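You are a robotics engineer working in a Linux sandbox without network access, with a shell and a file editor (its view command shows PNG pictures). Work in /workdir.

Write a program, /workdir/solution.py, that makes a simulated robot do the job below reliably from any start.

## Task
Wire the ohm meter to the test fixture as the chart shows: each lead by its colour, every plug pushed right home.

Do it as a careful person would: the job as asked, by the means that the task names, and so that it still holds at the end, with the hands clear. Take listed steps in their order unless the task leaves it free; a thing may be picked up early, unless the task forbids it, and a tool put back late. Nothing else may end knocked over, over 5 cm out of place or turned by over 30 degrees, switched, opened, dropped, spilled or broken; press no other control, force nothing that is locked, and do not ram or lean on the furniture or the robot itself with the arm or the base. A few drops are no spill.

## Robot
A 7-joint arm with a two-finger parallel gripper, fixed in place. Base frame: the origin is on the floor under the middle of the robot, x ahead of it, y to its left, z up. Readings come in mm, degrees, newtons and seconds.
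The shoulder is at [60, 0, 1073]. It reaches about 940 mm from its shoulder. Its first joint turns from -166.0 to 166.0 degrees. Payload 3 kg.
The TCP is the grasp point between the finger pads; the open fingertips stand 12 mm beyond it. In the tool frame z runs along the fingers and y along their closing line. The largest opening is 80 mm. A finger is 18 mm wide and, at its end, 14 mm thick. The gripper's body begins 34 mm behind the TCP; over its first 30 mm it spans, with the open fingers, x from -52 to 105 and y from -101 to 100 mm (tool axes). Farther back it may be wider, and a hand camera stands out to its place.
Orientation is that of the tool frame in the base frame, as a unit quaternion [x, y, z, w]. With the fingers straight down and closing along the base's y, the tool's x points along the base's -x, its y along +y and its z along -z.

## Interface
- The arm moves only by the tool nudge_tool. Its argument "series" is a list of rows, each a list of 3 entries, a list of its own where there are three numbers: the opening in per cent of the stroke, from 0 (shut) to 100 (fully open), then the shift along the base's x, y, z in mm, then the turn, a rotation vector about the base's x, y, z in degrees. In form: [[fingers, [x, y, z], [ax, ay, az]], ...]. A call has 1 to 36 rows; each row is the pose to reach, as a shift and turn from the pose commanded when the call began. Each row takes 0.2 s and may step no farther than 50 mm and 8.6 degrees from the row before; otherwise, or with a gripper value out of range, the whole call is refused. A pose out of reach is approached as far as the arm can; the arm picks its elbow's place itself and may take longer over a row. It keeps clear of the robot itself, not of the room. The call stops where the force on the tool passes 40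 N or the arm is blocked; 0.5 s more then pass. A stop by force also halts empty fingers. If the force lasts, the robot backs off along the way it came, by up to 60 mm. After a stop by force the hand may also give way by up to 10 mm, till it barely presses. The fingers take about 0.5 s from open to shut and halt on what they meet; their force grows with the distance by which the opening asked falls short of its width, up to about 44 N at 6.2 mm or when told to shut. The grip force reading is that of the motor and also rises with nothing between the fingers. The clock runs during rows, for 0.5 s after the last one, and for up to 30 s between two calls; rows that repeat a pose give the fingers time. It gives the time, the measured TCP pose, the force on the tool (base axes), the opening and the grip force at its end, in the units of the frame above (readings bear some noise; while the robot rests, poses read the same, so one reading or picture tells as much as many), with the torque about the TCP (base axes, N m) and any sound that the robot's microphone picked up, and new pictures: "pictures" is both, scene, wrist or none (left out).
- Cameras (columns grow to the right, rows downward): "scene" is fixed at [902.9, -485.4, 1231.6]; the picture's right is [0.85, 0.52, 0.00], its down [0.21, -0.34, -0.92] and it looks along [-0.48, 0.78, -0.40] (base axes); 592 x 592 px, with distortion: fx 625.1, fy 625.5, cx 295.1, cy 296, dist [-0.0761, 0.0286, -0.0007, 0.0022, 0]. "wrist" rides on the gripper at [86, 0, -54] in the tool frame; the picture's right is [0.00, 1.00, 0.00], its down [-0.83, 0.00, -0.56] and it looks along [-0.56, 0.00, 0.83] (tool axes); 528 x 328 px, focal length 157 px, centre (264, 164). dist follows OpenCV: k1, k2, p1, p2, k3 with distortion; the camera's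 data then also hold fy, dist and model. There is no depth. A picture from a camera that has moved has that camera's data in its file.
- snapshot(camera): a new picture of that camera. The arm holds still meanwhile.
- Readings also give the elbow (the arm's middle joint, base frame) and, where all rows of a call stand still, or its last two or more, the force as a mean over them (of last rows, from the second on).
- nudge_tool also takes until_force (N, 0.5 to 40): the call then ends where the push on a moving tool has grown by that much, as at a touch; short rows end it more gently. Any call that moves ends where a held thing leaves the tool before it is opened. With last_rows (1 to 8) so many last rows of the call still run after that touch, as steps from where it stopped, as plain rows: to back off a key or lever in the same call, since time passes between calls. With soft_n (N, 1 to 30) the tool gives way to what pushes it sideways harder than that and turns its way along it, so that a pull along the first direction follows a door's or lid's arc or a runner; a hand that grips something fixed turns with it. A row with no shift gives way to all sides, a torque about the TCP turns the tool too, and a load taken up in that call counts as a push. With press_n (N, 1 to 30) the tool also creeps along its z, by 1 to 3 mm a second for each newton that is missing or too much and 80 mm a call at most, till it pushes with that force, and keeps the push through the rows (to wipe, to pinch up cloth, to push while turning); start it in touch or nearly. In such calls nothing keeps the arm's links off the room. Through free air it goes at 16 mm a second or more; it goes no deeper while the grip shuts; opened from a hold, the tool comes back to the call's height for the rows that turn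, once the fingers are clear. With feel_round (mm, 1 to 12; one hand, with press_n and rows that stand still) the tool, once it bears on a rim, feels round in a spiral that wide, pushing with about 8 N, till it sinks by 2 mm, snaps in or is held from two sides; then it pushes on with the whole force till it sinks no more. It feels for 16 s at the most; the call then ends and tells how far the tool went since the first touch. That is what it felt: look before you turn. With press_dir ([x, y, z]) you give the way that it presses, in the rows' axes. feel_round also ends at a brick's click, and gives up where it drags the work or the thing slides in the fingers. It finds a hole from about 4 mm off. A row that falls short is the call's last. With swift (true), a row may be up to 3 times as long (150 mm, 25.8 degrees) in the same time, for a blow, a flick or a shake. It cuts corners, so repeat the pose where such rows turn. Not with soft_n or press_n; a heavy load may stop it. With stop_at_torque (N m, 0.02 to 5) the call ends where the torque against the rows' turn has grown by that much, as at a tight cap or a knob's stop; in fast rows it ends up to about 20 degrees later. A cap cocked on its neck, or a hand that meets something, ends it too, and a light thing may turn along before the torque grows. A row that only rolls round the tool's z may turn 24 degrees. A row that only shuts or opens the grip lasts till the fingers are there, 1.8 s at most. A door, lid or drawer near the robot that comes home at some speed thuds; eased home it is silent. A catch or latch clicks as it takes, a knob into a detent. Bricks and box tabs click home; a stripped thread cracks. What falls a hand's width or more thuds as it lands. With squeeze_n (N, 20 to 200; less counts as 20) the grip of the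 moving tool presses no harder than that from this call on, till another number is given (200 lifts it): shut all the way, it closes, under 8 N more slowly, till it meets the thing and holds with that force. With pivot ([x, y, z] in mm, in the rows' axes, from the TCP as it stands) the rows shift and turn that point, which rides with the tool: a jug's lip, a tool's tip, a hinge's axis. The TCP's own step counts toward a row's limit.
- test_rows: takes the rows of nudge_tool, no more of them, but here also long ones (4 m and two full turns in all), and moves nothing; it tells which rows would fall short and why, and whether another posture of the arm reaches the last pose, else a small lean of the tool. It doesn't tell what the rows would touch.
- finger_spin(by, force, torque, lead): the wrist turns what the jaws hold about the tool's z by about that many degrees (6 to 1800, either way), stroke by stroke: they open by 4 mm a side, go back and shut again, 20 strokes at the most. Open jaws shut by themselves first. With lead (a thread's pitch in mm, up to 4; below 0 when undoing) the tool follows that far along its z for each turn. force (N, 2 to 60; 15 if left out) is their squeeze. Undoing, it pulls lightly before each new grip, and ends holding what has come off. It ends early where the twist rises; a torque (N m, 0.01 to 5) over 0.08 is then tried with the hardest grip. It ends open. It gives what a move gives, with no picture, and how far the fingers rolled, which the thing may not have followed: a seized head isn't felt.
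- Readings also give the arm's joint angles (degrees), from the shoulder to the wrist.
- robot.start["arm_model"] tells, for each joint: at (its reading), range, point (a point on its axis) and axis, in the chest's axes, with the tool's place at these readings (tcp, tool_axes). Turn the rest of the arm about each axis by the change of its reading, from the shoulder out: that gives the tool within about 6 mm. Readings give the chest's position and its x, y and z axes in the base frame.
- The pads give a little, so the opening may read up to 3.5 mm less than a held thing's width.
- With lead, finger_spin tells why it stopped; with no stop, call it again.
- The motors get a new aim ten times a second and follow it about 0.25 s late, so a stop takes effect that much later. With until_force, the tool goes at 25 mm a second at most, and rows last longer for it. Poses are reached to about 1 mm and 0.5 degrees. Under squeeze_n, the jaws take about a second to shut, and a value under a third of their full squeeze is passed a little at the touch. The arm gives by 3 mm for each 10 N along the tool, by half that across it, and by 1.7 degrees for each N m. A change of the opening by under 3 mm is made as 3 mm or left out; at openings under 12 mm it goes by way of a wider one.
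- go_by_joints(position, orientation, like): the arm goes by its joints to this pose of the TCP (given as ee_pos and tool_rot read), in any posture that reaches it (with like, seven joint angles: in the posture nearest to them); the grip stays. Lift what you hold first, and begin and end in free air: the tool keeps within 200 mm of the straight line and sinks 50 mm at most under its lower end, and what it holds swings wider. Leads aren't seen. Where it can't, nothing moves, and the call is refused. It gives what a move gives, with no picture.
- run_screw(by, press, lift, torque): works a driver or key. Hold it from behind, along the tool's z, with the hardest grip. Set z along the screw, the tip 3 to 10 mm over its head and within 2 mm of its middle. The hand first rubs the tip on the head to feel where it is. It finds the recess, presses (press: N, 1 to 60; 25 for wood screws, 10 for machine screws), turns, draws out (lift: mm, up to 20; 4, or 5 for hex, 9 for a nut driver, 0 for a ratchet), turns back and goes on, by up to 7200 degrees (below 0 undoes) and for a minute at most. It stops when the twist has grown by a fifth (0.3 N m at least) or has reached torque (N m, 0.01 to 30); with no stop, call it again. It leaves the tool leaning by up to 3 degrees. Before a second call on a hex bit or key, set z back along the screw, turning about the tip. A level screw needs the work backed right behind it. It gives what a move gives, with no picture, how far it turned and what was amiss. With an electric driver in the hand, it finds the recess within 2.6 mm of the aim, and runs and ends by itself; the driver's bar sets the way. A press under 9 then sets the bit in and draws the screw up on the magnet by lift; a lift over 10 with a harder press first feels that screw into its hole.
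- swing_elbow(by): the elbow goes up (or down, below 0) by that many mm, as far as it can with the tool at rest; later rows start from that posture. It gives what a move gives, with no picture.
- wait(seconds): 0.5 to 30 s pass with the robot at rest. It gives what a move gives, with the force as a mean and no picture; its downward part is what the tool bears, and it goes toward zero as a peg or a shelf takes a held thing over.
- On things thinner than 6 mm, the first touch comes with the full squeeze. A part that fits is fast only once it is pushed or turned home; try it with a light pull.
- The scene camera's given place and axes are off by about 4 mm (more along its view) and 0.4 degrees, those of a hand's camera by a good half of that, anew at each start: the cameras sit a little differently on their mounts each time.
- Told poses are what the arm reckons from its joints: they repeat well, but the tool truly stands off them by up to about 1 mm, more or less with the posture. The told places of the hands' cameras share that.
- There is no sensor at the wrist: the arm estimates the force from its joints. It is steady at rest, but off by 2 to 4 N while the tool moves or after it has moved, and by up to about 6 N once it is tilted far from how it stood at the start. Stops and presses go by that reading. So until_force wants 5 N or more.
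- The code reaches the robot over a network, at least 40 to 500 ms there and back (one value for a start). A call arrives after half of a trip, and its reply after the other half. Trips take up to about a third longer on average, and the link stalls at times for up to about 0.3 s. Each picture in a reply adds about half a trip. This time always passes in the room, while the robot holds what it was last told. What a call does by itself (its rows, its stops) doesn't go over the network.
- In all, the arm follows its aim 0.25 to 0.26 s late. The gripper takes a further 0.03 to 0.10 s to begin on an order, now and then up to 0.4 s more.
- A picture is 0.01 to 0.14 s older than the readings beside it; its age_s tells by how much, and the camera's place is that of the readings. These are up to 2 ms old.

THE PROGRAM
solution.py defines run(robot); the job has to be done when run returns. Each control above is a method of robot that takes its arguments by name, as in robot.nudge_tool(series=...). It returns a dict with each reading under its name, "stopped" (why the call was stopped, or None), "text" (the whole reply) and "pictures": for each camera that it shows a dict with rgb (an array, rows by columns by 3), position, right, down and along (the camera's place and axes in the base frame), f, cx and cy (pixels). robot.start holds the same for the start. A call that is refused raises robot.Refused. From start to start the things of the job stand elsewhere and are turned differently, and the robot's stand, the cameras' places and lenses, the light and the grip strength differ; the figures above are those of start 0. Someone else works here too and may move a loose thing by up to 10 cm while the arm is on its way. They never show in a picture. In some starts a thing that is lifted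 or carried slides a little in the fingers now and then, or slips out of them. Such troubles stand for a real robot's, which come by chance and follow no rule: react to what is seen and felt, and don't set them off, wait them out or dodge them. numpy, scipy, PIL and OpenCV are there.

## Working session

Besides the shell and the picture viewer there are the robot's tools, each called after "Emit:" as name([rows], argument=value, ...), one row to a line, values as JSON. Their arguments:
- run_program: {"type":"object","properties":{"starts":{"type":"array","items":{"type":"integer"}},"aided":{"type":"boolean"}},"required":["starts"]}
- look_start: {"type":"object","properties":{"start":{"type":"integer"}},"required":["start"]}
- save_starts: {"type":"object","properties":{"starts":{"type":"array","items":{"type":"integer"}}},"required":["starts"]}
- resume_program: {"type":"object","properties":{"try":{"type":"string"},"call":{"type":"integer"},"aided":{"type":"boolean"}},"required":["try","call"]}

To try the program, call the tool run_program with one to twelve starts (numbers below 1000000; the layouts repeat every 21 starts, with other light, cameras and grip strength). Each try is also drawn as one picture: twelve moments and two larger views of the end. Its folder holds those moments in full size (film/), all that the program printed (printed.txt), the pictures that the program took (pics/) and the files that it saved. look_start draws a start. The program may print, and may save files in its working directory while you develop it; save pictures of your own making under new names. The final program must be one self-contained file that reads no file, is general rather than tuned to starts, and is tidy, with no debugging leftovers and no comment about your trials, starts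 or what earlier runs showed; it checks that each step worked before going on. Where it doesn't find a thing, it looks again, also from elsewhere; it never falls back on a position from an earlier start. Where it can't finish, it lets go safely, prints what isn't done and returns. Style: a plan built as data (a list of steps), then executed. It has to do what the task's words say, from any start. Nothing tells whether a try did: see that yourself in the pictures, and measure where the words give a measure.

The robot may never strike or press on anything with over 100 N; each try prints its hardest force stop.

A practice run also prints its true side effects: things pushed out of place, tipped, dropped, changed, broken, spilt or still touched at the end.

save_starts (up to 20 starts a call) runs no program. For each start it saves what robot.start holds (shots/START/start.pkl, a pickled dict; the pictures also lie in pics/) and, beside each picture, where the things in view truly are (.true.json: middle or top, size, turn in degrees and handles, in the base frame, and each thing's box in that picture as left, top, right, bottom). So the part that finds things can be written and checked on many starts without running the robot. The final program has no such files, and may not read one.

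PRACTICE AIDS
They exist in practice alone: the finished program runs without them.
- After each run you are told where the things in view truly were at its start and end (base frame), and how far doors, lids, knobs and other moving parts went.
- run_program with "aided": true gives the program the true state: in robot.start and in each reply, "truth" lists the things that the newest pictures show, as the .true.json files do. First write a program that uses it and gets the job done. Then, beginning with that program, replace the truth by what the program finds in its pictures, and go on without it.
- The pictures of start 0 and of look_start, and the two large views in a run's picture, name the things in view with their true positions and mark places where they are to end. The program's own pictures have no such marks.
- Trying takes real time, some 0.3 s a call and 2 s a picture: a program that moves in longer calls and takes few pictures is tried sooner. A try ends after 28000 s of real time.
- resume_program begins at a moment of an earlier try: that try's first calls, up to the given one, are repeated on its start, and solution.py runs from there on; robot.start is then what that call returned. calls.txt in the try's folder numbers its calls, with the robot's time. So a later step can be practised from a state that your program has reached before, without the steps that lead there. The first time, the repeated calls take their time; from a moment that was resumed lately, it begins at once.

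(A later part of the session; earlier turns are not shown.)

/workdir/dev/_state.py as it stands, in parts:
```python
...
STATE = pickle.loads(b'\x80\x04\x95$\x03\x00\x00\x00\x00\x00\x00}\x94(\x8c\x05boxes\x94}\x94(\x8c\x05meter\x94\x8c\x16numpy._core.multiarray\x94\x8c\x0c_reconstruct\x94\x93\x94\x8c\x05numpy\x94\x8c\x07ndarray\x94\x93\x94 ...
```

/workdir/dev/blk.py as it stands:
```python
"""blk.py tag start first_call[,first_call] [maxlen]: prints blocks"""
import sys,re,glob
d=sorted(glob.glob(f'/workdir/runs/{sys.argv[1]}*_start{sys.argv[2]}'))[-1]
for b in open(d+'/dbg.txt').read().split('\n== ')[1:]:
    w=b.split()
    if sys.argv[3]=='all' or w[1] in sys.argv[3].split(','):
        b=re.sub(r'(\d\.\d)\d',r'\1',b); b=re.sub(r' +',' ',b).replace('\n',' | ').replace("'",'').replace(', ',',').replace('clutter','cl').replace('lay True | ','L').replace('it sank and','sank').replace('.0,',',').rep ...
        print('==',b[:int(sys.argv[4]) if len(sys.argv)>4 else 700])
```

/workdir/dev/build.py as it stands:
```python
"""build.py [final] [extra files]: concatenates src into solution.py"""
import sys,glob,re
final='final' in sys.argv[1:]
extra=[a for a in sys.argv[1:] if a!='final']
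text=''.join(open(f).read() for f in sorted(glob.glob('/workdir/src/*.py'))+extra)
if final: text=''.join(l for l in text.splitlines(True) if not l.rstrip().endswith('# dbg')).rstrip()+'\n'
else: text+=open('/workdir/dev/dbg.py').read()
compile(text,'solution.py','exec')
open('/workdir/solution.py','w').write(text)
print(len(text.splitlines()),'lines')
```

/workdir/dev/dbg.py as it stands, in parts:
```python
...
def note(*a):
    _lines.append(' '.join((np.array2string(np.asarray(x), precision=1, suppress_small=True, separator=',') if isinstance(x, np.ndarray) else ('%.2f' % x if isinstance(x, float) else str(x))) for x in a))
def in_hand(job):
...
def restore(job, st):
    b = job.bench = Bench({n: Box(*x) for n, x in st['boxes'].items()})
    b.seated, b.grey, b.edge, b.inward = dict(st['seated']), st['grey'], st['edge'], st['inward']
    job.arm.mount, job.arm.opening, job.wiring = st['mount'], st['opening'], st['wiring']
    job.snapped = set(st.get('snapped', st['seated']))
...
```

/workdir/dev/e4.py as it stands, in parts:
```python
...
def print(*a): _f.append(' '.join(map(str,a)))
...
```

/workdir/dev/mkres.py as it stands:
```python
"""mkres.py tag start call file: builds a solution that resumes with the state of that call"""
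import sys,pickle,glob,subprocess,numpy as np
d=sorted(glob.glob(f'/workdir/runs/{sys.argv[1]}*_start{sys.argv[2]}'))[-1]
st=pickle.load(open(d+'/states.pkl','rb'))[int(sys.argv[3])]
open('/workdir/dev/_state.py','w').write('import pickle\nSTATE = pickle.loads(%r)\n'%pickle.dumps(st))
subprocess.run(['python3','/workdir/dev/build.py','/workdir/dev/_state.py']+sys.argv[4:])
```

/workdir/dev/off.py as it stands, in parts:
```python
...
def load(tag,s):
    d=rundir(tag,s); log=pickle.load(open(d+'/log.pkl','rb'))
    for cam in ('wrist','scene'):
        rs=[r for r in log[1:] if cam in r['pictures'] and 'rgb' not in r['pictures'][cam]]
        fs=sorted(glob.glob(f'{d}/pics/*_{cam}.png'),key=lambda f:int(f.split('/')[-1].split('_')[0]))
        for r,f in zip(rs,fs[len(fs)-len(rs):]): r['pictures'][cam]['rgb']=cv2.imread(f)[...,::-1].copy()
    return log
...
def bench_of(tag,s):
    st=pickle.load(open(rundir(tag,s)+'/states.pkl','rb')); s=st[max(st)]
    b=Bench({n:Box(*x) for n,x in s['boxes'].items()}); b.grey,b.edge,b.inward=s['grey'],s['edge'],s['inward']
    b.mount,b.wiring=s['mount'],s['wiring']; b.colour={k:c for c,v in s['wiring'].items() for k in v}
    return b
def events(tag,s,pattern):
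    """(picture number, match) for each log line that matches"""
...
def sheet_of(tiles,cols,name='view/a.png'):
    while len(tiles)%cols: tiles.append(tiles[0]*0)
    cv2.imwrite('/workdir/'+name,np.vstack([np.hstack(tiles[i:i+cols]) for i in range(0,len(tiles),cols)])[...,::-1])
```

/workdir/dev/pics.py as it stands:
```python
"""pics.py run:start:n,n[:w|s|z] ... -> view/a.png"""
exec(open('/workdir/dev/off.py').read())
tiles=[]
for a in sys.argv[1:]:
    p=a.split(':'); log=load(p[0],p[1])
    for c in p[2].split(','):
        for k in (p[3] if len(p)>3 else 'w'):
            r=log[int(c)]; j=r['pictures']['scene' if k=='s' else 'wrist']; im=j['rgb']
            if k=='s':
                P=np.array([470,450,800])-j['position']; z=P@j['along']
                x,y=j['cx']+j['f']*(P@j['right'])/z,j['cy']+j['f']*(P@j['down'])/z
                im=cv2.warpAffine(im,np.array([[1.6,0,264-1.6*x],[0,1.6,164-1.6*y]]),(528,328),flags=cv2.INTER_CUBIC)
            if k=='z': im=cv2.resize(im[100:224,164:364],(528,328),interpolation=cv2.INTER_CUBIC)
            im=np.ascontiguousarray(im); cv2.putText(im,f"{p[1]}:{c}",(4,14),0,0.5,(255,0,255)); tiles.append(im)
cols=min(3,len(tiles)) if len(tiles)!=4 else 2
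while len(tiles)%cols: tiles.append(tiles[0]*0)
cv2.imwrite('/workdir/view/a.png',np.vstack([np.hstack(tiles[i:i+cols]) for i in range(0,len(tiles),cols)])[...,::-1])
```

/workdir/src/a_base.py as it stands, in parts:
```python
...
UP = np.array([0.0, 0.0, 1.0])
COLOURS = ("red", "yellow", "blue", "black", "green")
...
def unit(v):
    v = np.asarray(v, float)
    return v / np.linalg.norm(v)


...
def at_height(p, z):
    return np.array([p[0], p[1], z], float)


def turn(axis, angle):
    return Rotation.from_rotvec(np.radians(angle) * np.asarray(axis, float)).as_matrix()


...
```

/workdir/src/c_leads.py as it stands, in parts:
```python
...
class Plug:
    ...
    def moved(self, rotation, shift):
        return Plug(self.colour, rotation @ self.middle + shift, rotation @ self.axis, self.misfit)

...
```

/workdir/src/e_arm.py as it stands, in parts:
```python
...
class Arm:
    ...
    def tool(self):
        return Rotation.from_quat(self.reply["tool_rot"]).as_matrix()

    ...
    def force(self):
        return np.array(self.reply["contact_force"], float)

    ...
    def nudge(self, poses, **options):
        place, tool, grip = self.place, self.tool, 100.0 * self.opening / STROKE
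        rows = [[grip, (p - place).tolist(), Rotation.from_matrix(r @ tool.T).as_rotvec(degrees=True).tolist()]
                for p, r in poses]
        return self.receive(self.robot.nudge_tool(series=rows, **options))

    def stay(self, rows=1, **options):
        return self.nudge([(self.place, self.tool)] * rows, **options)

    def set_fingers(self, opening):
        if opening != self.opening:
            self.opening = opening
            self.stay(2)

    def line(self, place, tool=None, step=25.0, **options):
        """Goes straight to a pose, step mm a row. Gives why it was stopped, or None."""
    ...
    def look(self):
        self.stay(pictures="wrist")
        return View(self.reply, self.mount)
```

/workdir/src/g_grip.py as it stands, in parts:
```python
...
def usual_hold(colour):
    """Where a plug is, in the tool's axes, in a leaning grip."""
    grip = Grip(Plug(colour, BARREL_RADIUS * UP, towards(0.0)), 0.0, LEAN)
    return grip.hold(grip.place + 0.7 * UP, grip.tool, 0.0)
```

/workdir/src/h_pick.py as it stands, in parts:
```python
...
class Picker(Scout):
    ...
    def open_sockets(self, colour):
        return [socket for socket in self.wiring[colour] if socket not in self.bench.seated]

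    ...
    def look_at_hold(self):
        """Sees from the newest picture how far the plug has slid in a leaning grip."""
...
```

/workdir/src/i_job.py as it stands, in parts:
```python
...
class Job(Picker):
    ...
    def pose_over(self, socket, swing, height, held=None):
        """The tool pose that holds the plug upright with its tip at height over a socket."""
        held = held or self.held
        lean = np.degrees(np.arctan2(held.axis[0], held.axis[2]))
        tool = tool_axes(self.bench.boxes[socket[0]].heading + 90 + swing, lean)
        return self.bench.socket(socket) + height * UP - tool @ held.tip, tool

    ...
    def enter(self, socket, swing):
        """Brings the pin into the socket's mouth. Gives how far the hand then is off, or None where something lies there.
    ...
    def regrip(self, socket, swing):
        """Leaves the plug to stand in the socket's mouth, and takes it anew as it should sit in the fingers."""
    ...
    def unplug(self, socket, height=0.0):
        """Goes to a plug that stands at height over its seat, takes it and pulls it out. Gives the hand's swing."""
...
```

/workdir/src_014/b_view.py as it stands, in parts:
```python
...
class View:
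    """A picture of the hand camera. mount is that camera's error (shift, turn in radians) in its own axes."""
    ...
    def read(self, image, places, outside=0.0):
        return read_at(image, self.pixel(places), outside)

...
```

```bash
cd /workdir && for d in runs/013_* runs/014_* runs/018_*; do python3 - "$d" <<'EOF'
import sys,re
d=sys.argv[1]; L=open(d+'/dbg.txt').read().split('\n'); out=[]
for i,l in enumerate(L):
    m=re.match(r'slide (\S+) T\(ax(\S+) tilt(\S+)\)',l)
    if m:
        for k in L[i+1:i+4]:
            e=re.match(r'enter (\S+) (\[.*\])?',k)
            if e:
                t=int(m[3])
                out.append('%d'%t + (':%s%s'%(e[1],(e[2] or '').replace(' ','')) if abs(t)>=3 or not e[1].startswith(('7','8')) else ''))
                break
            if k.startswith(('slide','carry','landing')): break
print(d[5:], ' '.join(out)[:900])
EOF
done
```

```text
013_start0 1:9.31[-0.8,0.3,-9.3] 1:-0.09[-0.9,-0.4,-13.] 1:-0.69[-1.5,0.,-12.8] 6:0.21[-0.9,-1.9,-6.6] 6:0.81[-1.3,-0.1,-10.5] 3:1.51[-1.4,0.6,-11.2] 13:high 13:high 1:1.31[-0.8,0.,-13.] 1:0.11[-0.6,0.1,-13.7] 1 1:2.51[-1.6,0.1,-15.4] 1:5.11[-1.2,-0.2,-13.1] 1:0.01[-0.9,0.1,-12.7] 1:0.51[-1.1,-0.7,-11.9] 1
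013_start1 0:9.26[-1.4,0.7,-9.3] 2:-0.57[-2.3,-0.2,-12.7] 1 2 5:0.56[-5.1,2.,-3.1] 7:0.46[-4.8,1.,-3.8] 3:0.06[-2.3,1.8,-12.5] 1:0.13[-2.,-1.1,-12.5] 0:0.13[-1.4,0.2,-13.] 2:5.43[-1.,0.2,-11.4] 1:-0.57[-1.5,-0.7,-12.7] 1:1.06[-0.7,-0.4,-12.7] 1:-0.34[-1.7,0.6,-13.3] 1:-0.07[-1.2,0.3,-13.1]
013_start10 1:6.68[-0.5,0.4,-6.7] 1:6.91[-1.1,-0.1,-6.9] 2 1:1.21[-0.4,-0.5,-13.3] 1:1.08[-0.7,-0.,-13.4] 0:9.31[-0.8,0.2,-9.3] 0:1.31[-0.7,0.,-13.] -1:6.71[-1.,0.5,-6.7] 0 13:1.11[-5.1,2.9,-10.9] 0:1.11[-0.6,0.,-13.4] 1 12:1.21[-1.1,6.3,-8.] 1 0
013_start11 1 1:9.36[-0.3,-0.1,-9.4] 0:6.99[-1.1,-0.,-7.] 1 0 3:1.09[-0.6,0.3,-13.1] 1:3.66[-0.4,0.6,-16.1] 0:0.29[-0.8,-0.7,-12.2] 1:2.09[-0.7,-0.4,-13.6] 0
013_start12 1:0.23[2.,-1.5,-13.4] 2:0.16[1.1,-0.3,-13.4] 3:0.23[1.8,-0.2,-13.6] 1:0.26[1.6,0.2,-12.8] 1:6.86[1.2,-0.3,-6.9] 4:0.73[1.8,-1.6,-10.] 0:0.23[1.6,-1.,-13.4] 1 2:0.86[1.6,-1.4,-12.]
013_start2 1 0:0.87[-0.5,-0.2,-13.] 1 1:0.97[-0.7,0.3,-11.2] 1:1.22[-0.4,0.3,-12.2] 1 1 1:9.02[-0.6,-0.7,-9.] 1:9.17[-0.7,0.7,-9.2] 1:5.82[-0.9,0.7,-13.3]
013_start3 1:0.70[-1.4,0.4,-13.2] 1:-0.16[-1.5,0.3,-11.1] 2:-0.20[-1.3,0.3,-13.2] 6:-0.26[-3.7,4.2,-2.9] 1:0.44[-0.8,-0.,-13.] 1:-0.66[-1.4,0.1,-12.2] 0:0.74[-1.2,-0.3,-11.1] 1:1.00[-1.3,0.3,-12.7] 2:-0.10[-5.1,3.2,-3.3] 1:0.40[-0.9,0.2,-13.] 2 1:1.44[-0.6,0.,-12.4] 2:-0.00[-1.,0.3,-12.7] 7:0.04[-5.,2.2,-2.8] 2:0.14[-2.,0.7,-13.4]
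013_start5 3:-0.19[-2.2,-0.4,-10.8] 1:-0.02[-3.6,-1.5,-12.7] 1:-0.22[-3.2,-0.1,-13.8] 1:0.01[-2.3,0.1,-12.2] 3:0.31[-2.2,-1.1,-12.6] 2:-1.12[-2.2,-0.6,-12.1] 1:high 0:-0.52[-2.3,-1.3,-13.1] 1:0.28[-2.5,0.2,-13.4] 1:-0.59[-3.6,-1.5,-12.] 1:-0.12[-2.1,-1.3,-13.7] 1:-0.99[-2.3,0.,-10.9]
013_start6 2:0.57[-2.4,0.5,-12.9] -1:1.03[-2.6,-0.2,-13.5] 3:-0.47[-0.6,1.9,-10.8] 7:-0.23[-4.7,-4.1,-3.1] 1:6.37[-0.5,0.2,-6.4] 5:-1.57[-5.8,3.1,-2.3] 0 1 2:5.63[-0.8,0.8,-12.4] 0:0.17[-0.8,0.3,-12.1] 2 3:high 4:high 9:high 1
013_start7 0:0.37[-1.2,-0.1,-10.9] 3:-0.41[0.6,5.9,-3.3] 1:0.89[-1.2,-0.3,-11.9] 1:-0.43[-2.9,0.2,-13.9] 12:0.29[-2.3,5.6,-7.5] 5:-0.11[-1.1,-0.1,-8.2] 2:0.59[-1.5,0.4,-9.4] 1:0.29[-1.7,0.6,-10.4] 1:-0.31[-2.9,2.9,-11.4] 0:-0.71[-5.7,-1.7,-2.] 10:0.89[2.8,5.4,-6.5] 3:-0.21[-4.6,2.3,-4.3] 2:-0.21[5.6,3.3,-2.8] 3:0.69[7.2,0.9,-3.8] 2:high 2:0.09[1.8,5.2,-3.6] 1:3.09[-1.6,-0.2,-15.5] 1:0.07[-1.8,0.8,-13.4] 1:2.99[-2.3,0.,-16.2] 2:0.29[-0.9,-2.,-12.6] 15:1.57[-3.8,-3.5,-5.2]
013_start8 0 0 1:0.63[-0.1,-0.9,-12.9] 1 1:9.31[-0.5,0.4,-9.3] 0:6.73[-0.5,-0.1,-6.7] 0 1:5.23[-0.3,-0.2,-11.8] 3:1.11[-0.7,-1.1,-12.] 0:9.23[-0.4,0.1,-9.2]
013_start9 2:9.25[-1.,-0.1,-9.2] 2 1:1.02[-0.6,-0.1,-13.] 1 1:6.55[-1.,0.,-6.5] 1 1 1:1.05[-0.7,-1.1,-12.8] 1:9.02[-0.4,0.2,-9.] 5:-0.45[-0.3,5.5,-2.6] 4:0.75[-0.7,-0.4,-13.]
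014_start1 1:6.38[-0.2,0.2,-6.4] 5:0.94[-0.5,-0.5,-11.] 1 4:0.14[-0.1,-0.9,-10.6] 1:9.34[-0.4,-0.3,-9.3] 0:9.48[-0.7,0.6,-9.5] 1:9.14[-0.7,0.7,-9.1] 1 2:high 5:0.08[-0.7,0.5,-13.1] 2:9.54[-0.6,0.2,-9.5]
014_start12 2:1.68[0.,-0.4,-13.8] 1 2 0:6.82[0.2,-0.2,-6.8] 1 1:9.18[-0.3,-0.1,-9.2] 1 1:6.78[0.,-0.3,-6.8] 1:5.92[-0.3,-0.4,-13.7] 0:6.78[0.2,-0.2,-6.8]
014_start13 4:7.64[-0.3,-0.5,-7.6] 0:6.61[-0.2,0.2,-6.6] 0 0 17:1.81[0.5,-0.6,-5.2] 0 7:4.11[-0.4,2.1,-11.] -1:0.01[-0.5,3.,-13.6] -1:-0.09[1.8,-0.4,-2.5] 0 0:6.44[-0.4,0.5,-6.4] 0:6.71[-0.1,-0.6,-6.7] 1 0:9.54[-0.2,0.4,-9.5] -1:6.51[-0.5,0.,-6.5] 1:6.84[-0.1,0.3,-6.8]
014_start14 4:1.62[-0.3,0.2,-13.6] 1:6.95[-0.1,-0.3,-7.] 0 0:6.95[-0.1,0.3,-7.] 0 9:2.42[-0.5,3.1,-11.8] -1:-0.08[0.4,4.3,-14.2] -2:-0.88[-5.3,-0.6,-1.4] 1:5.62[-0.,-0.2,-12.9] 1:6.65[-0.3,0.,-6.7] 1:9.32[0.3,-0.3,-9.3] 1:5.22[-0.,-0.1,-12.8] 1 0 0
014_start15 1:6.92[0.5,0.3,-6.9] 1:1.84[-0.1,-0.1,-13.5] 2 4:0.82[1.,-0.1,-13.3] 1:0.44[0.8,0.5,-13.3] 0:9.52[1.,0.1,-9.5] 2 1
014_start16 5:0.52[-0.2,-1.,-10.2] 0:9.07[-0.4,-0.8,-9.1] 0 1:4.57[0.1,-0.4,-12.3] 0 1:6.72[-0.5,0.4,-6.7] 0:6.47[-0.5,0.2,-6.5] 1:6.57[-0.3,0.5,-6.6] 1 1:6.67[-0.2,0.6,-6.7] 1:9.42[-0.4,-0.7,-9.4]
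014_start17 2 3:0.16[-5.4,0.3,-4.] 1 1 1 3:1.06[-0.,0.4,-12.6] 0 4:0.76[0.5,0.7,-12.8] 8:0.44[-3.8,2.1,-4.8] 4:3.34[1.3,-0.7,-6.3] 11:0.74[-5.,-0.1,-4.2] 54:9.44[-0.3,-0.3,-9.4] 0 1:9.36[0.5,-0.1,-9.4]
014_start18 1 3:0.52[0.1,-0.2,-12.7] 1 5:0.52[-0.1,0.2,-13.1] 1 2:-0.13[-1.1,1.4,-13.3] 3:0.67[-0.,-0.2,-12.8] 1 3:1.22[-0.4,-0.5,-13.4] 4:-0.23[-3.5,2.3,-2.6] 50:10.47[0.3,0.1,-10.5] 5:0.07[-0.1,4.3,-5.4] 58:9.97[-0.5,0.5,-10.] 87:9.87[-0.1,-0.3,-9.9] 3:0.67[-0.4,1.,-12.8]
014_start19 1:0.46[-0.3,-0.,-10.8] 2:-0.90[-0.9,1.3,-12.4] 1:6.80[-0.4,0.7,-6.8] 1 1:1.60[0.3,0.,-12.1] 1 1:-0.34[-0.5,0.9,-13.3] 1:0.50[0.1,-0.4,-12.3] 0 2:0.40[0.6,0.2,-12.9]
014_start2 8:5.16[-0.5,2.8,-12.1] 0:-0.14[-0.5,-1.4,-2.4] 62:9.36[0.,0.4,-9.4] 5:4.53[-1.2,3.2,-12.9] -2:-0.07[0.2,4.1,-12.3] -2:0.53[-0.1,3.3,-14.1] 2 1:6.46[-0.4,0.1,-6.5] 1:9.13[-0.5,0.2,-9.1] 1:1.93[-0.1,0.6,-12.9] 1:6.66[-0.4,-0.3,-6.7] 1:1.56[-0.4,-0.,-13.6] 8:3.63[-0.6,3.3,-11.3] 1:2.73[0.4,4.7,-16.6] -5:0.03[-3.8,3.5,-4.8] 11:2.83[1.9,-0.4,-9.5] 1:1.36[0.1,0.4,-12.4] 2:1.66[-0.3,0.3,-13.5] 1
014_start20 3:8.29[-0.3,-0.4,-8.3] 1 1:4.86[-0.3,-0.1,-13.3] 0:9.39[-0.1,0.2,-9.4] 5:3.79[-0.3,-0.9,-9.3] 2 1 1:-0.24[0.,0.3,-12.4] 1 1:0.59[-0.6,0.3,-12.9] 1
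014_start7 2:0.73[-0.3,-0.8,-12.3] 2:6.65[0.,-0.4,-6.7] 1:9.15[-0.2,-0.3,-9.2] 6:0.13[0.4,-1.,-1.7] 1 1 3:5.25[-0.4,0.1,-12.7] 0 1 0:9.45[-0.5,-0.1,-9.5] 2:6.43[-0.,-0.1,-6.4]
018_start13 1 1 1 1 1 1 1:6.86[0.3,0.3,-6.9] 1:6.23[-0.2,-0.1,-6.2] 1:6.56[-0.5,0.6,-6.6] 1 1:5.56[-0.4,-0.4,-13.] 2:6.83[-0.2,-0.6,-6.8] 1:5.63[-0.,-0.3,-13.4] 1:9.46[-0.2,0.2,-9.5] 0:6.83[-0.3,-0.6,-6.8] 1:9.56[0.6,0.,-9.6] 1 1:6.93[-0.3,-0.4,-6.9]
018_start7 6:-0.24[-3.8,2.4,-2.7] 7:0.16[-4.5,1.7,-4.6] 1:9.58[-0.6,-0.3,-9.6] 2:1.98[-0.6,-0.6,-13.4] 5:0.78[-0.4,-2.7,-13.1] 1 11:1.08[-3.3,2.5,-5.3] 21:9.88[0.2,0.1,-9.9] 14:9.98[-0.6,0.1,-10.] 3:-0.02[-0.4,-1.1,-1.5] 3:-0.34[-3.8,2.1,-2.1] 3:9.68[-0.2,0.6,-9.7] 1:5.58[-0.2,0.5,-12.7] 3:7.38[0.3,-0.1,-7.4] 5:-0.12[-3.7,3.5,-5.3] 1:5.16[-0.3,-0.5,-12.4] 4:3.86[-0.9,-0.,-16.9] 1 0 0:0.96[-0.1,-0.1,-12.7] 1:6.66[-0.5,0.2,-6.7] 1:9.28[-0.2,0.1,-9.3] 0 1:9.48[-0.6,0.4,-9.5] 3:-0.44[-0.4,0.2,-1.7] 4:1.16[-0.4,-0.6,-13.1] 1 3:8.36[-0.3,0.5,-8.4] 5:0.06[1.7,4.,-5.] 39:10.36[0.1,0.6,-10.4] 50:10.16[0.3,0.5,-10.2] 1:5.38[-0.5,0.,-12.8] 4:0.66[-0.3,-0.2,-12.7] 3:9.08[0.2,0.3,-9.1] 3:-0.44[-0.3,-0.6,-12.2] 1 0:6.08[-0.1,0.3,-6.1] 3:8.08[0.1,-0.4,-8.1] 11:0.68[2.6,1.6,-6.7] 56:10.48[-0.3,-0.3,-10.5] 63:9.38[-0.4,-0.1,-9.4] 6:0.68[4.,1.3,-3.7] 12:-1.92[-5.9,0.6,-6.] 25:2.56[4.,-0.7,-9.] 32:4.56[-3.7,1.7,-10.2
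```

```bash
cd /workdir && cat dev/t_tilt.py; sed -n 1,75p src/b_view.py
```

```text
exec(open('/workdir/dev/off.py').read())
tiles=[]
for s in [0,1,3,6,7,9,10]:
    log=load('013',s); b=bench_of('013',s)
    for n,m in events('013',s,r'slide \S+ T\(ax(\S+) tilt(-\d+)'):
        if int(m[2])>-4 or abs(int(m[1]))>5: continue
        r=log[n]; tcp=np.array(r['ee_pos'])
        def near(r): return min([t for t in r['truth'] if 'plug' in t['name']],key=lambda t:np.linalg.norm(np.array(t['centre'])[:2]-tcp[:2]))
        t0,t1=near(log[n-1]),near(r); v=View(log[n-1],b.mount); x,y=v.pixel(np.array(t0['centre'],float)+UP)
        im=cv2.warpAffine(log[n-1]['pictures']['wrist']['rgb'],np.array([[1.7,0,95-1.7*x],[0,1.7,130-1.7*y]]),(190,220),flags=cv2.INTER_CUBIC)
        cv2.putText(im,f"{s}:{n} z{t0['centre'][2]:.0f} {t0['tilt']:.0f}>{t1['tilt']:.0f}",(0,214),0,0.45,(255,0,255)); tiles.append(im)
sheet_of(tiles,7)
# ---------------------------------------------------------------- pictures

class Sheet:
    """A level grid of pixels in the room; its columns run along heading, its rows to the left of that."""

    def __init__(self, centre, heading, half_length, half_width, scale=1.0):
        self.centre, self.heading, self.scale = np.array(centre, float), heading, scale
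        self.across, self.left = towards(heading), towards(heading + 90)
        self.middle = np.array([round(half_length * scale), round(half_width * scale)])
        self.shape = (2 * self.middle[1] + 1, 2 * self.middle[0] + 1)

    def place(self, pixel):
        offset = (np.asarray(pixel, float) - self.middle) / self.scale
        return self.centre + offset[..., :1] * self.across + offset[..., 1:] * self.left

    def pixel(self, place):
        offset = np.asarray(place, float) - self.centre
        return np.stack([offset @ self.across, offset @ self.left], -1) * self.scale + self.middle

    def places(self):
        rows, columns = np.indices(self.shape)
        return self.place(np.stack([columns, rows], -1))


def read_at(image, pixels, outside=0.0):
    """The image's values at any array of (column, row) positions."""
    pixels = np.asarray(pixels, np.float32)
    grid = pixels if pixels.ndim == 3 else pixels.reshape(-1, 1, 2)
    parts = [cv2.remap(image, grid[i:i + 30000], None, cv2.INTER_LINEAR,
                       borderMode=cv2.BORDER_CONSTANT, borderValue=(outside,) * 4)
             for i in range(0, len(grid), 30000)]
    return np.concatenate(parts).reshape(pixels.shape[:-1] + image.shape[2:])


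class View:
    """A picture of the hand camera. mount is that camera's error (shift, turn in radians) in its own axes."""

    def __init__(self, reply, mount):
        picture = reply["pictures"]["wrist"]
        self.rgb = np.asarray(picture["rgb"], np.float32) / 255
        self.focal, self.centre = picture["f"], np.array([picture["cx"], picture["cy"]]) - 0.5
        self.told_place = np.array(picture["position"], float)
        told = np.column_stack([picture["right"], picture["down"], picture["along"]])
        self.told_axes = Rotation.from_matrix(told).as_matrix()
        self.tcp, self.tool = np.array(reply["ee_pos"], float), Rotation.from_quat(reply["tool_rot"]).as_matrix()
        self.remount(mount)
        self.open = self.past_the_hand(reply["width"])

    def remount(self, mount):
        self.place = self.told_place + self.told_axes @ mount[:3]
        self.axes = self.told_axes @ Rotation.from_rotvec(mount[3:]).as_matrix()

    def pixel(self, places):
        local = (np.asarray(places, float) - self.place) @ self.axes
        return np.clip(local[..., :2] / np.maximum(local[..., 2:], 1e-3) * self.focal + self.centre, -5e3, 5e3)

    def ray(self, pixels):
        flat = (np.asarray(pixels, float) - self.centre) / self.focal
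        return np.concatenate([flat, np.ones_like(flat[..., :1])], -1) @ self.axes.T

    def on_level(self, pixels, z):
        ray = self.ray(pixels)
        return self.place + ray * (z - self.place[2]) / np.minimum(ray[..., 2:], -1e-3)

    def hull(self, places, grow=0):
        """The mask of the convex outline of some places."""
        mask = np.zeros(self.rgb.shape[:2], np.uint8)
        cv2.fillConvexPoly(mask, cv2.convexHull(np.round(self.pixel(places)).astype(np.int32)), 1)
        return cv2.dilate(mask, np.ones((2 * grow + 1,) * 2, np.uint8)) > 0

    def past_the_hand(self, width):
        """1 where the picture shows the room, 0 where it shows the hand."""
        hidden = self.hull(self.tcp + corners((-20, 20), (-101, 101), (-34, -45)) @ self.tool.T, 5)
        for side in (-1, 1):
            tip = corners((-9, 9), side * (width / 2 + np.array([0, FINGER_THICKNESS])), (-7, FINGER_END))
```

```bash
cd /workdir && cat > dev/t_tilt2.py <<'EOF'
exec(open('/workdir/dev/off.py').read())
import re
items=[]
for tag,s in [('018','7'),('014','17'),('014','18'),('014','2'),('014','13')]:
    log=load(tag,s); b=bench_of(tag,s)
    for n,m in events(tag,s,r'slide (\S+) T\(ax(\S+) tilt(-?\d+)'):
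        r=log[n]; v=View(r,b.mount)
        if v.tool[2,2]<-0.7: continue
        items.append((int(m[3]),s,n,m[1],m[2],v))
items.sort(key=lambda i:i[0])
pick=[i for i in items if i[0]<=1][::12][:6]+[i for i in items if 5<=i[0]<=14][::2][:10]
tiles=[]
for t,s,n,sl,ax,v in pick:
    im=cv2.resize((v.rgb[115:225,234:294]*255).astype(np.uint8),None,fx=3.2,fy=3.2,interpolation=cv2.INTER_CUBIC)
    cv2.putText(im,f"{s}:{n} t{t} s{sl}",(0,12),0,0.45,(255,0,255)); tiles.append(im)
sheet_of(tiles,8)
EOF
python3 dev/t_tilt2.py
```

```text
(no output)
```

View /workdir/view/a.png

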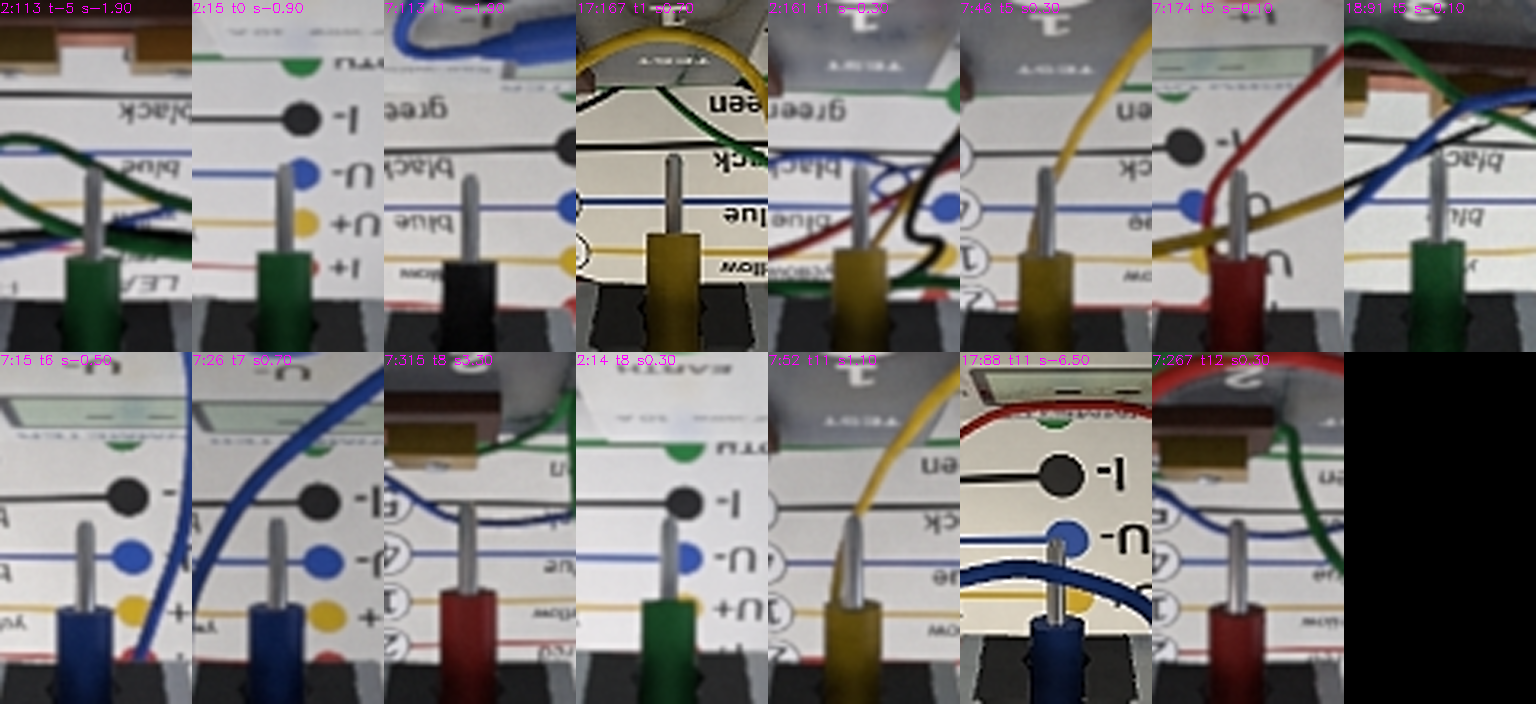

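```bash
cd /workdir && sed -i 's/v.rgb\[115:225,234:294\]/v.rgb[180:328,234:294]/; s/fx=3.2,fy=3.2/fx=3.0,fy=3.0/' dev/t_tilt2.py && python3 dev/t_tilt2.py; python3 - <<'EOF'
import pickle
log=pickle.load(open('/workdir/runs/018_start7/log.pkl','rb'))
for n in (15,26,46,52,113,174,267):
    r=log[n]
    import numpy as np
    p=np.array(r['ee_pos'])
    t=min([t for t in r['truth'] if 'plug' in t['name']],key=lambda t:np.linalg.norm(np.array(t['centre'])-p))
    print(n,t,np.round(np.array(t['centre'])-p,1),r['width'],r['grip_force'])
EOF
```

```text
15 {'name': 'blue plug', 'centre': [305.0, 622.0, 865.0], 'size': [12.0, 12.0, 58.0], 'yaw': 36.0, 'tilt': 6, 'foot_top_z': [836.0, 895.0]} [  5.6   6.  -11.3] 10.7 31.5
26 {'name': 'blue plug', 'centre': [304.0, 622.0, 864.0], 'size': [12.0, 12.0, 58.0], 'yaw': 92.0, 'tilt': 7, 'foot_top_z': [834.0, 894.0]} [  5.5   5.5 -12. ] 10.7 31.0
46 {'name': 'yellow plug', 'centre': [425.0, 516.0, 863.0], 'size': [12.0, 12.0, 58.0], 'yaw': 57.0, 'tilt': 5, 'foot_top_z': [834.0, 893.0]} [  6.3   7.5 -11.6] 10.7 31.1
52 {'name': 'yellow plug', 'centre': [424.0, 515.0, 863.0], 'size': [12.0, 12.0, 58.0], 'yaw': 58.0, 'tilt': 11, 'foot_top_z': [834.0, 893.0]} [  5.1   5.8 -12.4] 10.7 30.8
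113 {'name': 'black plug', 'centre': [335.0, 595.0, 865.0], 'size': [12.0, 12.0, 58.0], 'yaw': 73.0, 'tilt': 1, 'foot_top_z': [836.0, 894.0]} [  7.3   7.4 -10. ] 10.7 31.3
174 {'name': 'red plug', 'centre': [249.0, 679.0, 865.0], 'size': [12.0, 12.0, 58.0], 'yaw': 13.0, 'tilt': 5, 'foot_top_z': [835.0, 894.0]} [  7.2   5.6 -11.1] 10.7 31.0
267 {'name': 'red plug', 'centre': [471.0, 444.0, 864.0], 'size': [12.0, 12.0, 58.0], 'yaw': 111.0, 'tilt': 12, 'foot_top_z': [834.0, 895.0]} [  2.8   7.  -12.1] 10.7 31.0
```

View /workdir/view/a.png

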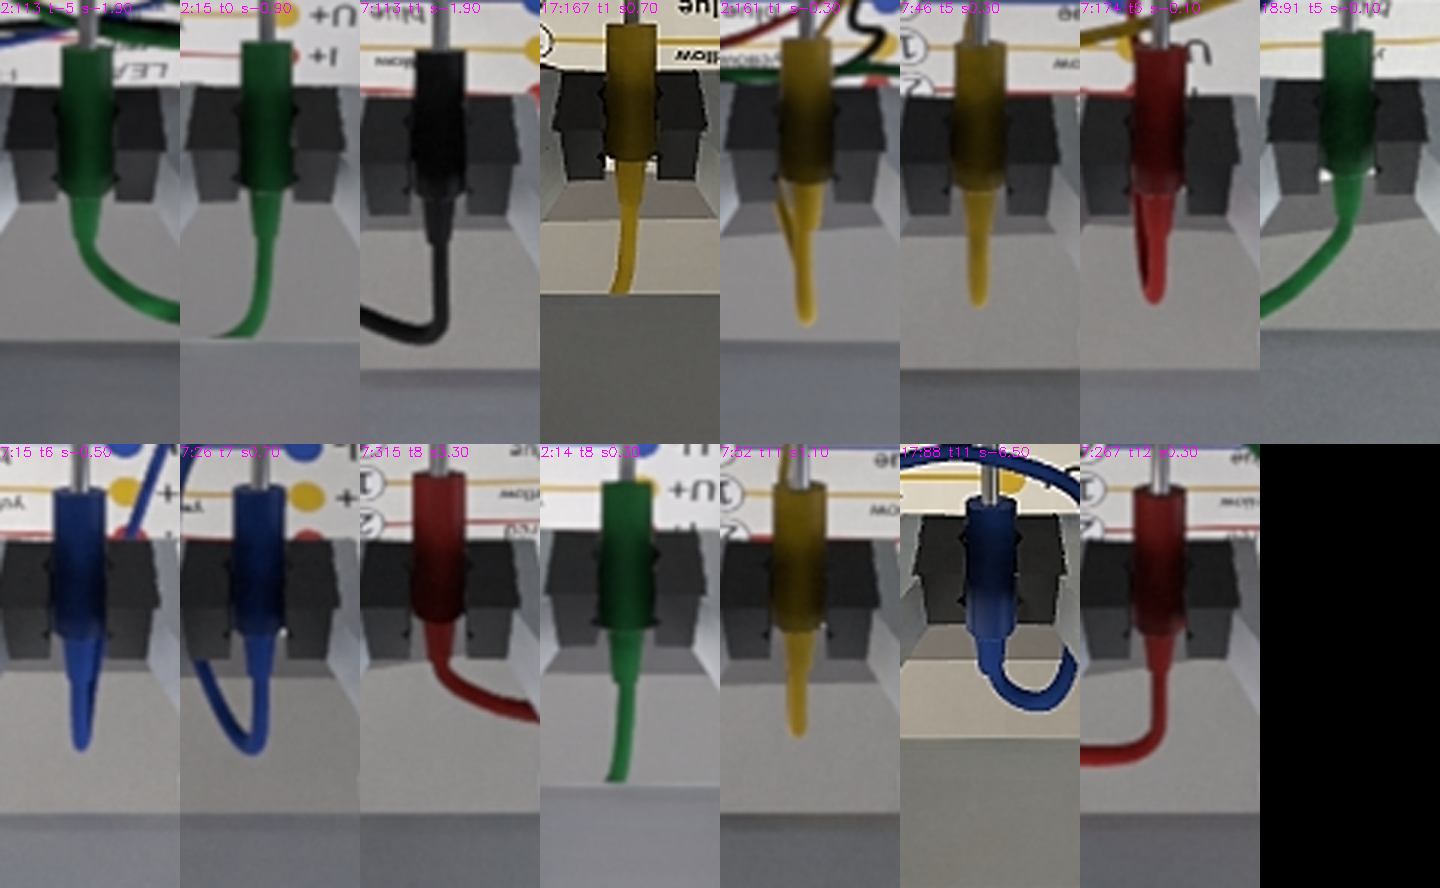

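```bash
cd /workdir && grep -n -E "^(slide|enter|regrip|push|TROUBLE|==)" runs/018_start7/dbg.txt | sed -E 's/ +/ /g; s/ : the force o//; s/T\(ax/(/; s/^[0-9]+://' | cut -c1-62 | head -120 | tr '\n' '|'
```

```text
== blue 35 #10 #11 #12|slide 0.90 (1 tilt0)|slide -0.50 (0 tilt6)|enter -0.24 [-3.8, 2.4,-2.7] |enter 2.36 [-3. , 3.3,-6.4] |regrip 0.00|TROUBLE the blue lead slipped out of the fingers #16|== blue 101 #20 #21 #22 #23|slide 1.30 (2 tilt-1)|slide 0.70 (1 tilt7)|enter 0.16 [-4.5, 1.7,-4.6] |enter 4.26 [ -8.4, 4. ,-10.8] |enter 10.16 [ 0.3, -5. ,-10.2] |regrip 0.00|TROUBLE the blue lead slipped out of the fingers #27|== blue 179 #31 #32 #33 #34|== yellow 196 #35 #36 #37|slide -0.30 (0 tilt-2)|slide -1.50 (-1 tilt1)|enter 9.58 [-0.6,-0.3,-9.6] |push -1.88 26.00 SNAP|== yellow 238 #41|== yellow 243|slide 0.70 (1 tilt2)|enter 1.98 [ -0.6, -0.6,-13.4] it sank and |push -0.48 1.00 SNAP|== yellow 276 #44|== yellow 281|slide 0.30 (1 tilt5)|enter 0.78 [ -0.4, -2.7,-13.1] it sank and |regrip 11.10|push -0.48 1.20 SNAP|== yellow 318 #47|== yellow 323|slide 0.30 (1 tilt1)|enter 7.38 [-0.5,-0.2,-7.4]|push -0.28 24.00 SNAP|== yellow 355 #50|== yellow 360|slide 1.10 (1 tilt11)|enter 1.08 [-3.3, 2.5,-5.3] |enter 4.78 [ -6. , 3.4,-10.2] |enter 9.88 [ 0.3,-5.6,-9.9] |regrip 11.10|push 5.82 3.10 no snap #53|slide 10.10 (-10 tilt21)|enter 9.88 [ 0.2, 0.1,-9.9] |regrip 11.10|push 7.72 2.40 no snap #54|slide -0.50 (-10 tilt14)|enter 9.98 [ -0.6, 0.1,-10. ] |regrip 11.10|push 5.22 3.00 no snap #55|TROUBLE the yellow plug did not go home in the fixture|== yellow 441 #56 #57 #58 #59|slide 1.50 (3 tilt0)|slide 1.10 (1 tilt3)|enter -0.02 [-0.4,-1.1,-1.5] |enter 1.38 [-0.8, 4. ,-3.4] |enter 3.48 [ 5. ,-5.4,-9.5] |TROUBLE the yellow plug's pin did not find the socket|== yellow 521 #67 #68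 #69 #70|TROUBLE the fingers did not come down round the yellow lead|== yellow 546 #72 #73 #74 #75|== black 560 #76 #77 #78|slide -0.50 (-0 tilt0)|slide -0.70 (0 tilt3)|enter -0.34 [-3.8, 2.1,-2.1] |enter 2.26 [ 0.4, 3.3,-10.4] it sank and |regrip 10.70|push -2.16 18.90 SNAP|== black 608 #82|TROUBLE there is no room to take the black plug|== black 617 #84|TROUBLE the fingers did not get the black lead squarely|== black 633 #86 #87 #88 #89|TROUBLE the black plug keeps moving|== black 668 #93 #94 #95 #96|== black 681|slide -1.10 (0 tilt3)|enter 9.68 [-0.2, 0.6,-9.7] |push 0.72 4.10 no snap #99|slide -4.50 (-4 tilt1)|enter 5.58 [ -0.2, 0.5,-12.7] it sank and |regrip 10.70|push 0.72 2.10 SNAP|== black 728 #100|== black 733|slide -0.50 (1 tilt3)|enter 7.38 [ 0.3,-0.1,-7.4]|push -0.48 -4.30 SNAP|== black 765 #103|== black 770|slide -0.70 (-1 tilt5)|enter -0.12 [-3.7, 3.5,-5.3] |enter 5.18 [ -4.2, 3.4,-12.7] |regrip 0.00|TROUBLE the black lead slipped out of the fingers #106|== black 827 #110|slide -0.30 (-0 tilt0)|slide -1.90 (-1 tilt1)|enter 5.16 [ -0.3, -0.5,-12.4] it sank and |push 0.54 0.50 SNAP|== red 857 #114 #115 #116|== green 869 #117 #118 #119|slide -0.10 (1 tilt-2)|slide 2.50 (-0 tilt4)|enter 3.86 [ -0.9, -0. ,-16.9] it sank and |push -3.66 17.90 SNAP|== green 912 #123|slide 0.50 (1 tilt0)|slide -0.30 (0 tilt1)|enter 7.78 [-0.4, 0. ,-7.8]|push 3.02 1.20 no snap #127|slide 0.10 (1 tilt-0)|enter 8.88 [-0.5, 0.1,-8.9] |regrip 10.70|push 2.32 2.10 SNAP|== blue 960 #128 #129 #130|== blue 972|
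```

```bash
cd /workdir && grep -h -o "nudge_tool .*" runs/018_start7/dbg.txt | cut -c12-125 | sed -E 's/[0-9.-]+/N/g' | sort | uniq -c | sort -rn | head -12; grep -n "feel_round" runs/018_start7/calls.txt | head -3; sed -n 60,70p runs/018_start7/calls.txt | cut -c1-330
```

```text
     10  pop [ N, N,N] #N
      2 stopped in row N: the force on the tool passed its limit at N N (the readings are from after the stop); the c  [N
      2 stopped in row N: the force on the tool passed its limit at N N (the readings are from after the stop); the   [N
      2  pop [ N , N,N] #N
      1 stopped in row N: the force on the tool passed its limit at N N (the readings are from after the stop); the c  [ 
      1  pop [ N,N,N ] #N
      1  pop [ N, N,N ] #N
      1  pop [ N, N ,N] #N
60 96.3 s nudge_tool
61 103.7 s nudge_tool
62 110.2 s nudge_tool
63 112.3 s nudge_tool
64 115.1 s nudge_tool
65 121.5 s nudge_tool
66 123.0 s go_by_joints
67 125.1 s go_by_joints
68 126.5 s go_by_joints
69 128.3 s go_by_joints
70 129.5 s nudge_tool
```

```bash
cd /workdir && cat > dev/x_probe.py <<'EOF'
def resume(robot):
    job = Job(robot); arm = job.arm
    restore(job, STATE); bench = job.bench
    colour = next(c for c in COLOURS if len(job.open_sockets(c)) == 1)
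    socket = next(s for s in job.wiring[colour] if s in bench.seated)
    swing = job.unplug(socket); job.look_at_hold()
    place, tool = job.pose_over(socket, swing, 0)
    ahead, side = unit(at_height(tool[:, 2], 0)), tool[:, 1]
    def off(): d = arm.place - place; return np.array([d @ ahead, d @ side, d[2]])
    def probe(a, s):
        aim = place + a * ahead + s * side
        arm.line(at_height(arm.place, place[2] + 2.5), step=6); arm.line(aim + 2.5 * UP, tool)
        arm.line(aim - 6 * UP, tool, step=1.0, until_force=5)
        return '%.1f(%.0fN)' % (-off()[2], arm.force[2])
    arm.line(place + 5 * UP, tool, step=8)
    t = arm.reply['time']
    note('ahead', [probe(a, 0) for a in (-4, -3, -2, -1, 0, 1, 2, 3, 4)], arm.reply['time'] - t)
    note('side', [probe(0, s) for s in (-3, -2, -1, 1, 2, 3)])
    def tilt(d):
        usual = usual_hold(colour); pivot = usual.middle - 11 * usual.axis
        arm.line(at_height(arm.place, place[2] + 4), step=4)
        job.enter(socket, swing); arm.stay(4, press_n=12, press_dir=[0, 0, -1])
        arm.set_fingers(17)
        r = turn([0, 1, 0], d)
        arm.line(*job.pose_over(socket, swing, -7.5, usual.moved(r, pivot - r @ pivot)), step=2)
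        arm.set_fingers(0)
        arm.line(arm.place + 14 * UP, step=3)
        arm.line(place + 6 * UP, tool, step=4, pictures='wrist'); note('tilted', d, in_hand(job))
    for d, press, squeeze in ((6, 4, 200), (11, 4, 200), (8, 3, 20), (8, 5, 20)):
        tilt(d)
        arm.stay(2, squeeze_n=squeeze)
        aim = place + 11 * ahead
        arm.line(aim + 2.5 * UP, tool); arm.line(aim - 4 * UP, tool, step=1.0, until_force=5); note(' touch', off(), arm.force, arm.reply['grip_force'])
        start = arm.place
        for k in range(3):
            arm.nudge([(at_height(start + (place - start) * s, arm.place[2]), tool) for s in (k + np.arange(1, 9) / 8) / 3], press_n=press, press_dir=[0, 0, -1])
            note('  slid', off(), arm.force)
        arm.look(); note(' after', in_hand(job))
        arm.stay(2, squeeze_n=200)
        if off()[2] < -3: job.regrip(socket, swing)
        else: note('missed'); break
EOF
python3 dev/mkres.py 018 13 89 dev/x_probe.py
```

```text
1802 lines
```

Emit:
resume_program(try="018_start13", call=89, aided=true)

```text
start 13: the program ran to its end; ended at 363 s after 138 calls; force stops 0; side effects: ts blue lead b is still touched; picture: runs/020_start13/film.png
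truly, at the start (base frame, mm): red lead middle [176.0, 721.0, 742.0]; red plug middle [302.0, 639.0, 746.0], turned -119.0 degrees; red plug middle [276.0, 609.0, 746.0], turned -125.0 degrees; yellow lead middle [467.0, 407.0, 742.0]; yellow plug middle [321.0, 437.0, 746.0], turned -121.0 degrees; yellow plug middle [334.0, 475.0, 746.0], turned -118.0 degrees; blue lead middle [704.0, 347.0, 743.0]; blue plug middle [614.0, 223.0, 746.0], turned 138.0 degrees; blue plug middle [590.0, 254.0, 746.0], turned -42.0 degrees; black lead middle [97.0, 619.0, 740.0]; black plug middle [241.0, 582.0, 746.0], turned 69.0 degrees; black plug middle [227.0, 545.0, 746.0], turned 69.0 degrees; green lead middle [604.0, 426.0, 744.0]; green plug middle [467.0, 488.0, 746.0], turned -122.0 degrees; green plug middle [489.0, 521.0, 746.0], turned -123.0 degrees
truly, at the end (base frame, mm): red lead middle [176.0, 721.0, 742.0]; red plug middle [302.0, 639.0, 746.0], turned -119.0 degrees; red plug middle [276.0, 609.0, 746.0], turned -125.0 degrees; yellow lead middle [467.0, 407.0, 742.0]; yellow plug middle [321.0, 437.0, 746.0], turned -123.0 degrees; yellow plug middle [334.0, 475.0, 746.0], turned -121.0 degrees; blue lead middle [530.0, 557.0, 784.0]; blue plug middle [613.0, 402.0, 746.0], turned -143.0 degrees; blue plug middle [570.0, 543.0, 814.0], turned 51.0 degrees; black lead middle [97.0, 619.0, 740.0]; black plug middle [241.0, 582.0, 746.0], turned 69.0 degrees; black plug middle [227.0, 545.0, 746.0], turned 69.0 degrees; green lead middle [584.0, 366.0, 745.0]; green plug middle [493.0, 482.0, 746.0], turned 24.0 degrees; green plug middle [519.0, 496.0, 746.0], turned -156.0 degrees; test fixture middle [572.0, 599.0, 777.0], turned -48.0 degrees
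```

```bash
cd /workdir; cat runs/020_start13/dbg.txt | cut -c1-300
```

```text
   [7 t=172] nudge_tool  pop [1.1,1.5,1.6] #1
slide -0.10 T(ax-0 tilt1)
ahead ['0.3(3N)', '-0.0(2N)', '0.6(2N)', '1.6(1N)', '4.5(4N)', '5.2(3N)', '0.7(1N)', '-0.1(1N)', '-0.0(2N)'] 35.60
side ['0.2(1N)', '1.3(2N)', '4.9(2N)', '0.4(1N)', '0.6(2N)', '0.3(1N)']
enter 8.06 [ 0.2,-0.4,-8.1] : the force o #2
tilted 6 T(ax-1 tilt5)
 touch [10.8,-0.7,-1. ] [0.5,0.1,4.7] 27.00
  slid [ 8.4,-0.2,-1.1] [3.5,2.3,3.8]
  slid [ 3.3, 0. ,-3.7] [1.5,3.4,1.6]
  slid [ 0.6,-0.2,-4.6] [2.6,2.7,2.9] #3
 after T(ax-1 tilt1)
regrip 10.90
enter 9.06 [-0.1,-0.5,-9.1]  #4
tilted 11 T(ax-1 tilt11)
 touch [10.4, 0.2,-0.8] [-1.5, 1.3, 1. ] 26.30
  slid [ 8.1,-0.4,-3.3] [-0.2, 2.4, 1.6]
  slid [ 5. ,-0. ,-4.1] [2.4,5.7,4.8]
  slid [-0.8,-0.4,-4.1] [0.5,4.4,3.3] #5
 after T(ax-0 tilt2)
regrip 11.10
enter 7.86 [-0.4,-0.5,-7.9]  #6
tilted 8 T(ax0 tilt8)
 touch [11.3,-0.3, 0.2] [ 0.6,-0.1, 1.1] 16.90
  slid [7. ,0.1,0. ] [1.6,1. ,1. ]
  slid [ 5. ,-0.4,-3.5] [2.6,2.7,1.5]
  slid [-0.4, 0. ,-4.2] [2.5,2.8,0.9] #7
 after T(ax0 tilt2)
regrip 10.90
enter 8.16 [-0.1,-0.3,-8.2]  #8
tilted 8 T(ax1 tilt8)
 touch [11.3,-0.1, 0.6] [-0.6, 1.4, 1.9] 16.80
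  slid [ 9.6,-0.1, 0.5] [2.8,3. ,4.5]
  slid [ 3.6, 0.2,-4.9] [1.5,3.7,4.3]
  slid [-0.3,-0.2,-5.4] [2. ,3.8,4.9] #9
 after T(ax0 tilt2)
regrip 10.90
end: calls 138 time 362.50 cpu 0.80
```

```bash
cd /workdir && python3 dev/blk.py 018 7 560,608,617,633,668 700; grep -c "TROUBLE" runs/018_start7/dbg.txt; grep "TROUBLE" runs/018_start7/dbg.txt | sed -E 's/ #[0-9]+//g' | cut -c1-80 | sort | uniq -c | sort -rn
```

```text
== black 560 #76 #77 #78 | found [(u6 d129 e106 h-94,0.0),(u4 d169 e66 h-93,0.0)] [((40,0,0),3),((40,0,0),3)] #79 | close u3 d168 e66 h-93 0.0 moved 0.8 | take (40,0,0) cl 0.0 high -0.3 | width 10.7 #80 | slide -0.5 T(ax-0 tilt0) | landing u-380 d213 e82 h90 (meter,3) 5.0 | carry (meter,3) 0 wound 0.0 #81 | slide -0.7 T(ax0 tilt3) | enter -0.3 [-3.8,2.1,-2.1]  | enter 2.2 [ 0.4,3.3,-10.4] sank  | regrip 10.7 | push -2.1 18.9 SNAP
== black 608 #82 | found [(u-312 d144 e115 h97,0.1)] [((40,0,0),16)] #83 | close u-316 d148 e113 h96 0.1 moved 3.8 | TROUBLE there is no room to take the black plug
== black 617 #84 | found [(u-124 d102 e132 h-90,0.1)] [((40,20,0),15)] #85 | close u-124 d103 e131 h-92 0.1 moved 1.2 | take (40,20,0) cl 0.0 high 0.1 | width 3.0 | TROUBLE F! get the black lead squarely
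== black 633 #86 #87 #88 #89 | found [(u-184 d108 e126 h99,0.1)] [((40,-20,0),14)] #90 | close u-122 d102 e132 h-86 0.1 moved 62.0 #91 | close u-181 d107 e127 h99 0.1 moved 59.0 #92 | close u-314 d147 e112 h92 0.1 moved 133.2 | TROUBLE the black plug keeps moving
== black 668 #93 #94 #95 #96 | found [] []
27
      4 TROUBLE the red plug is not where it was
      4 TROUBLE the red lead slipped out of the fingers
      2 TROUBLE the red plug did not go home in the meter
      2 TROUBLE the red plug did not go home in the fixture
      2 TROUBLE the blue lead slipped out of the fingers
      1 TROUBLE there is no room to take the red plug
      1 TROUBLE there is no room to take the black plug
      1 TROUBLE the yellow plug's pin did not find the socket
      1 TROUBLE the yellow plug did not go home in the fixture
      1 TROUBLE the red plug sits badly in the fingers
      1 TROUBLE the red lead is caught
      1 TROUBLE the fingers did not get the red lead squarely
      1 TROUBLE the fingers did not get the black lead squarely
      1 TROUBLE the fingers did not come down round the yellow lead
      1 TROUBLE the fingers did not come down round the red lead
      1 TROUBLE the black plug keeps moving
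      1 TROUBLE the black lead slipped out of the fingers
      1 TROUBLE the arm was stopped on its way: the force on the tool passed its limit a
```

```bash
cd /workdir && python3 dev/pics.py 018:7:82,83,84,85,90,91
```

```text
(no output)
```

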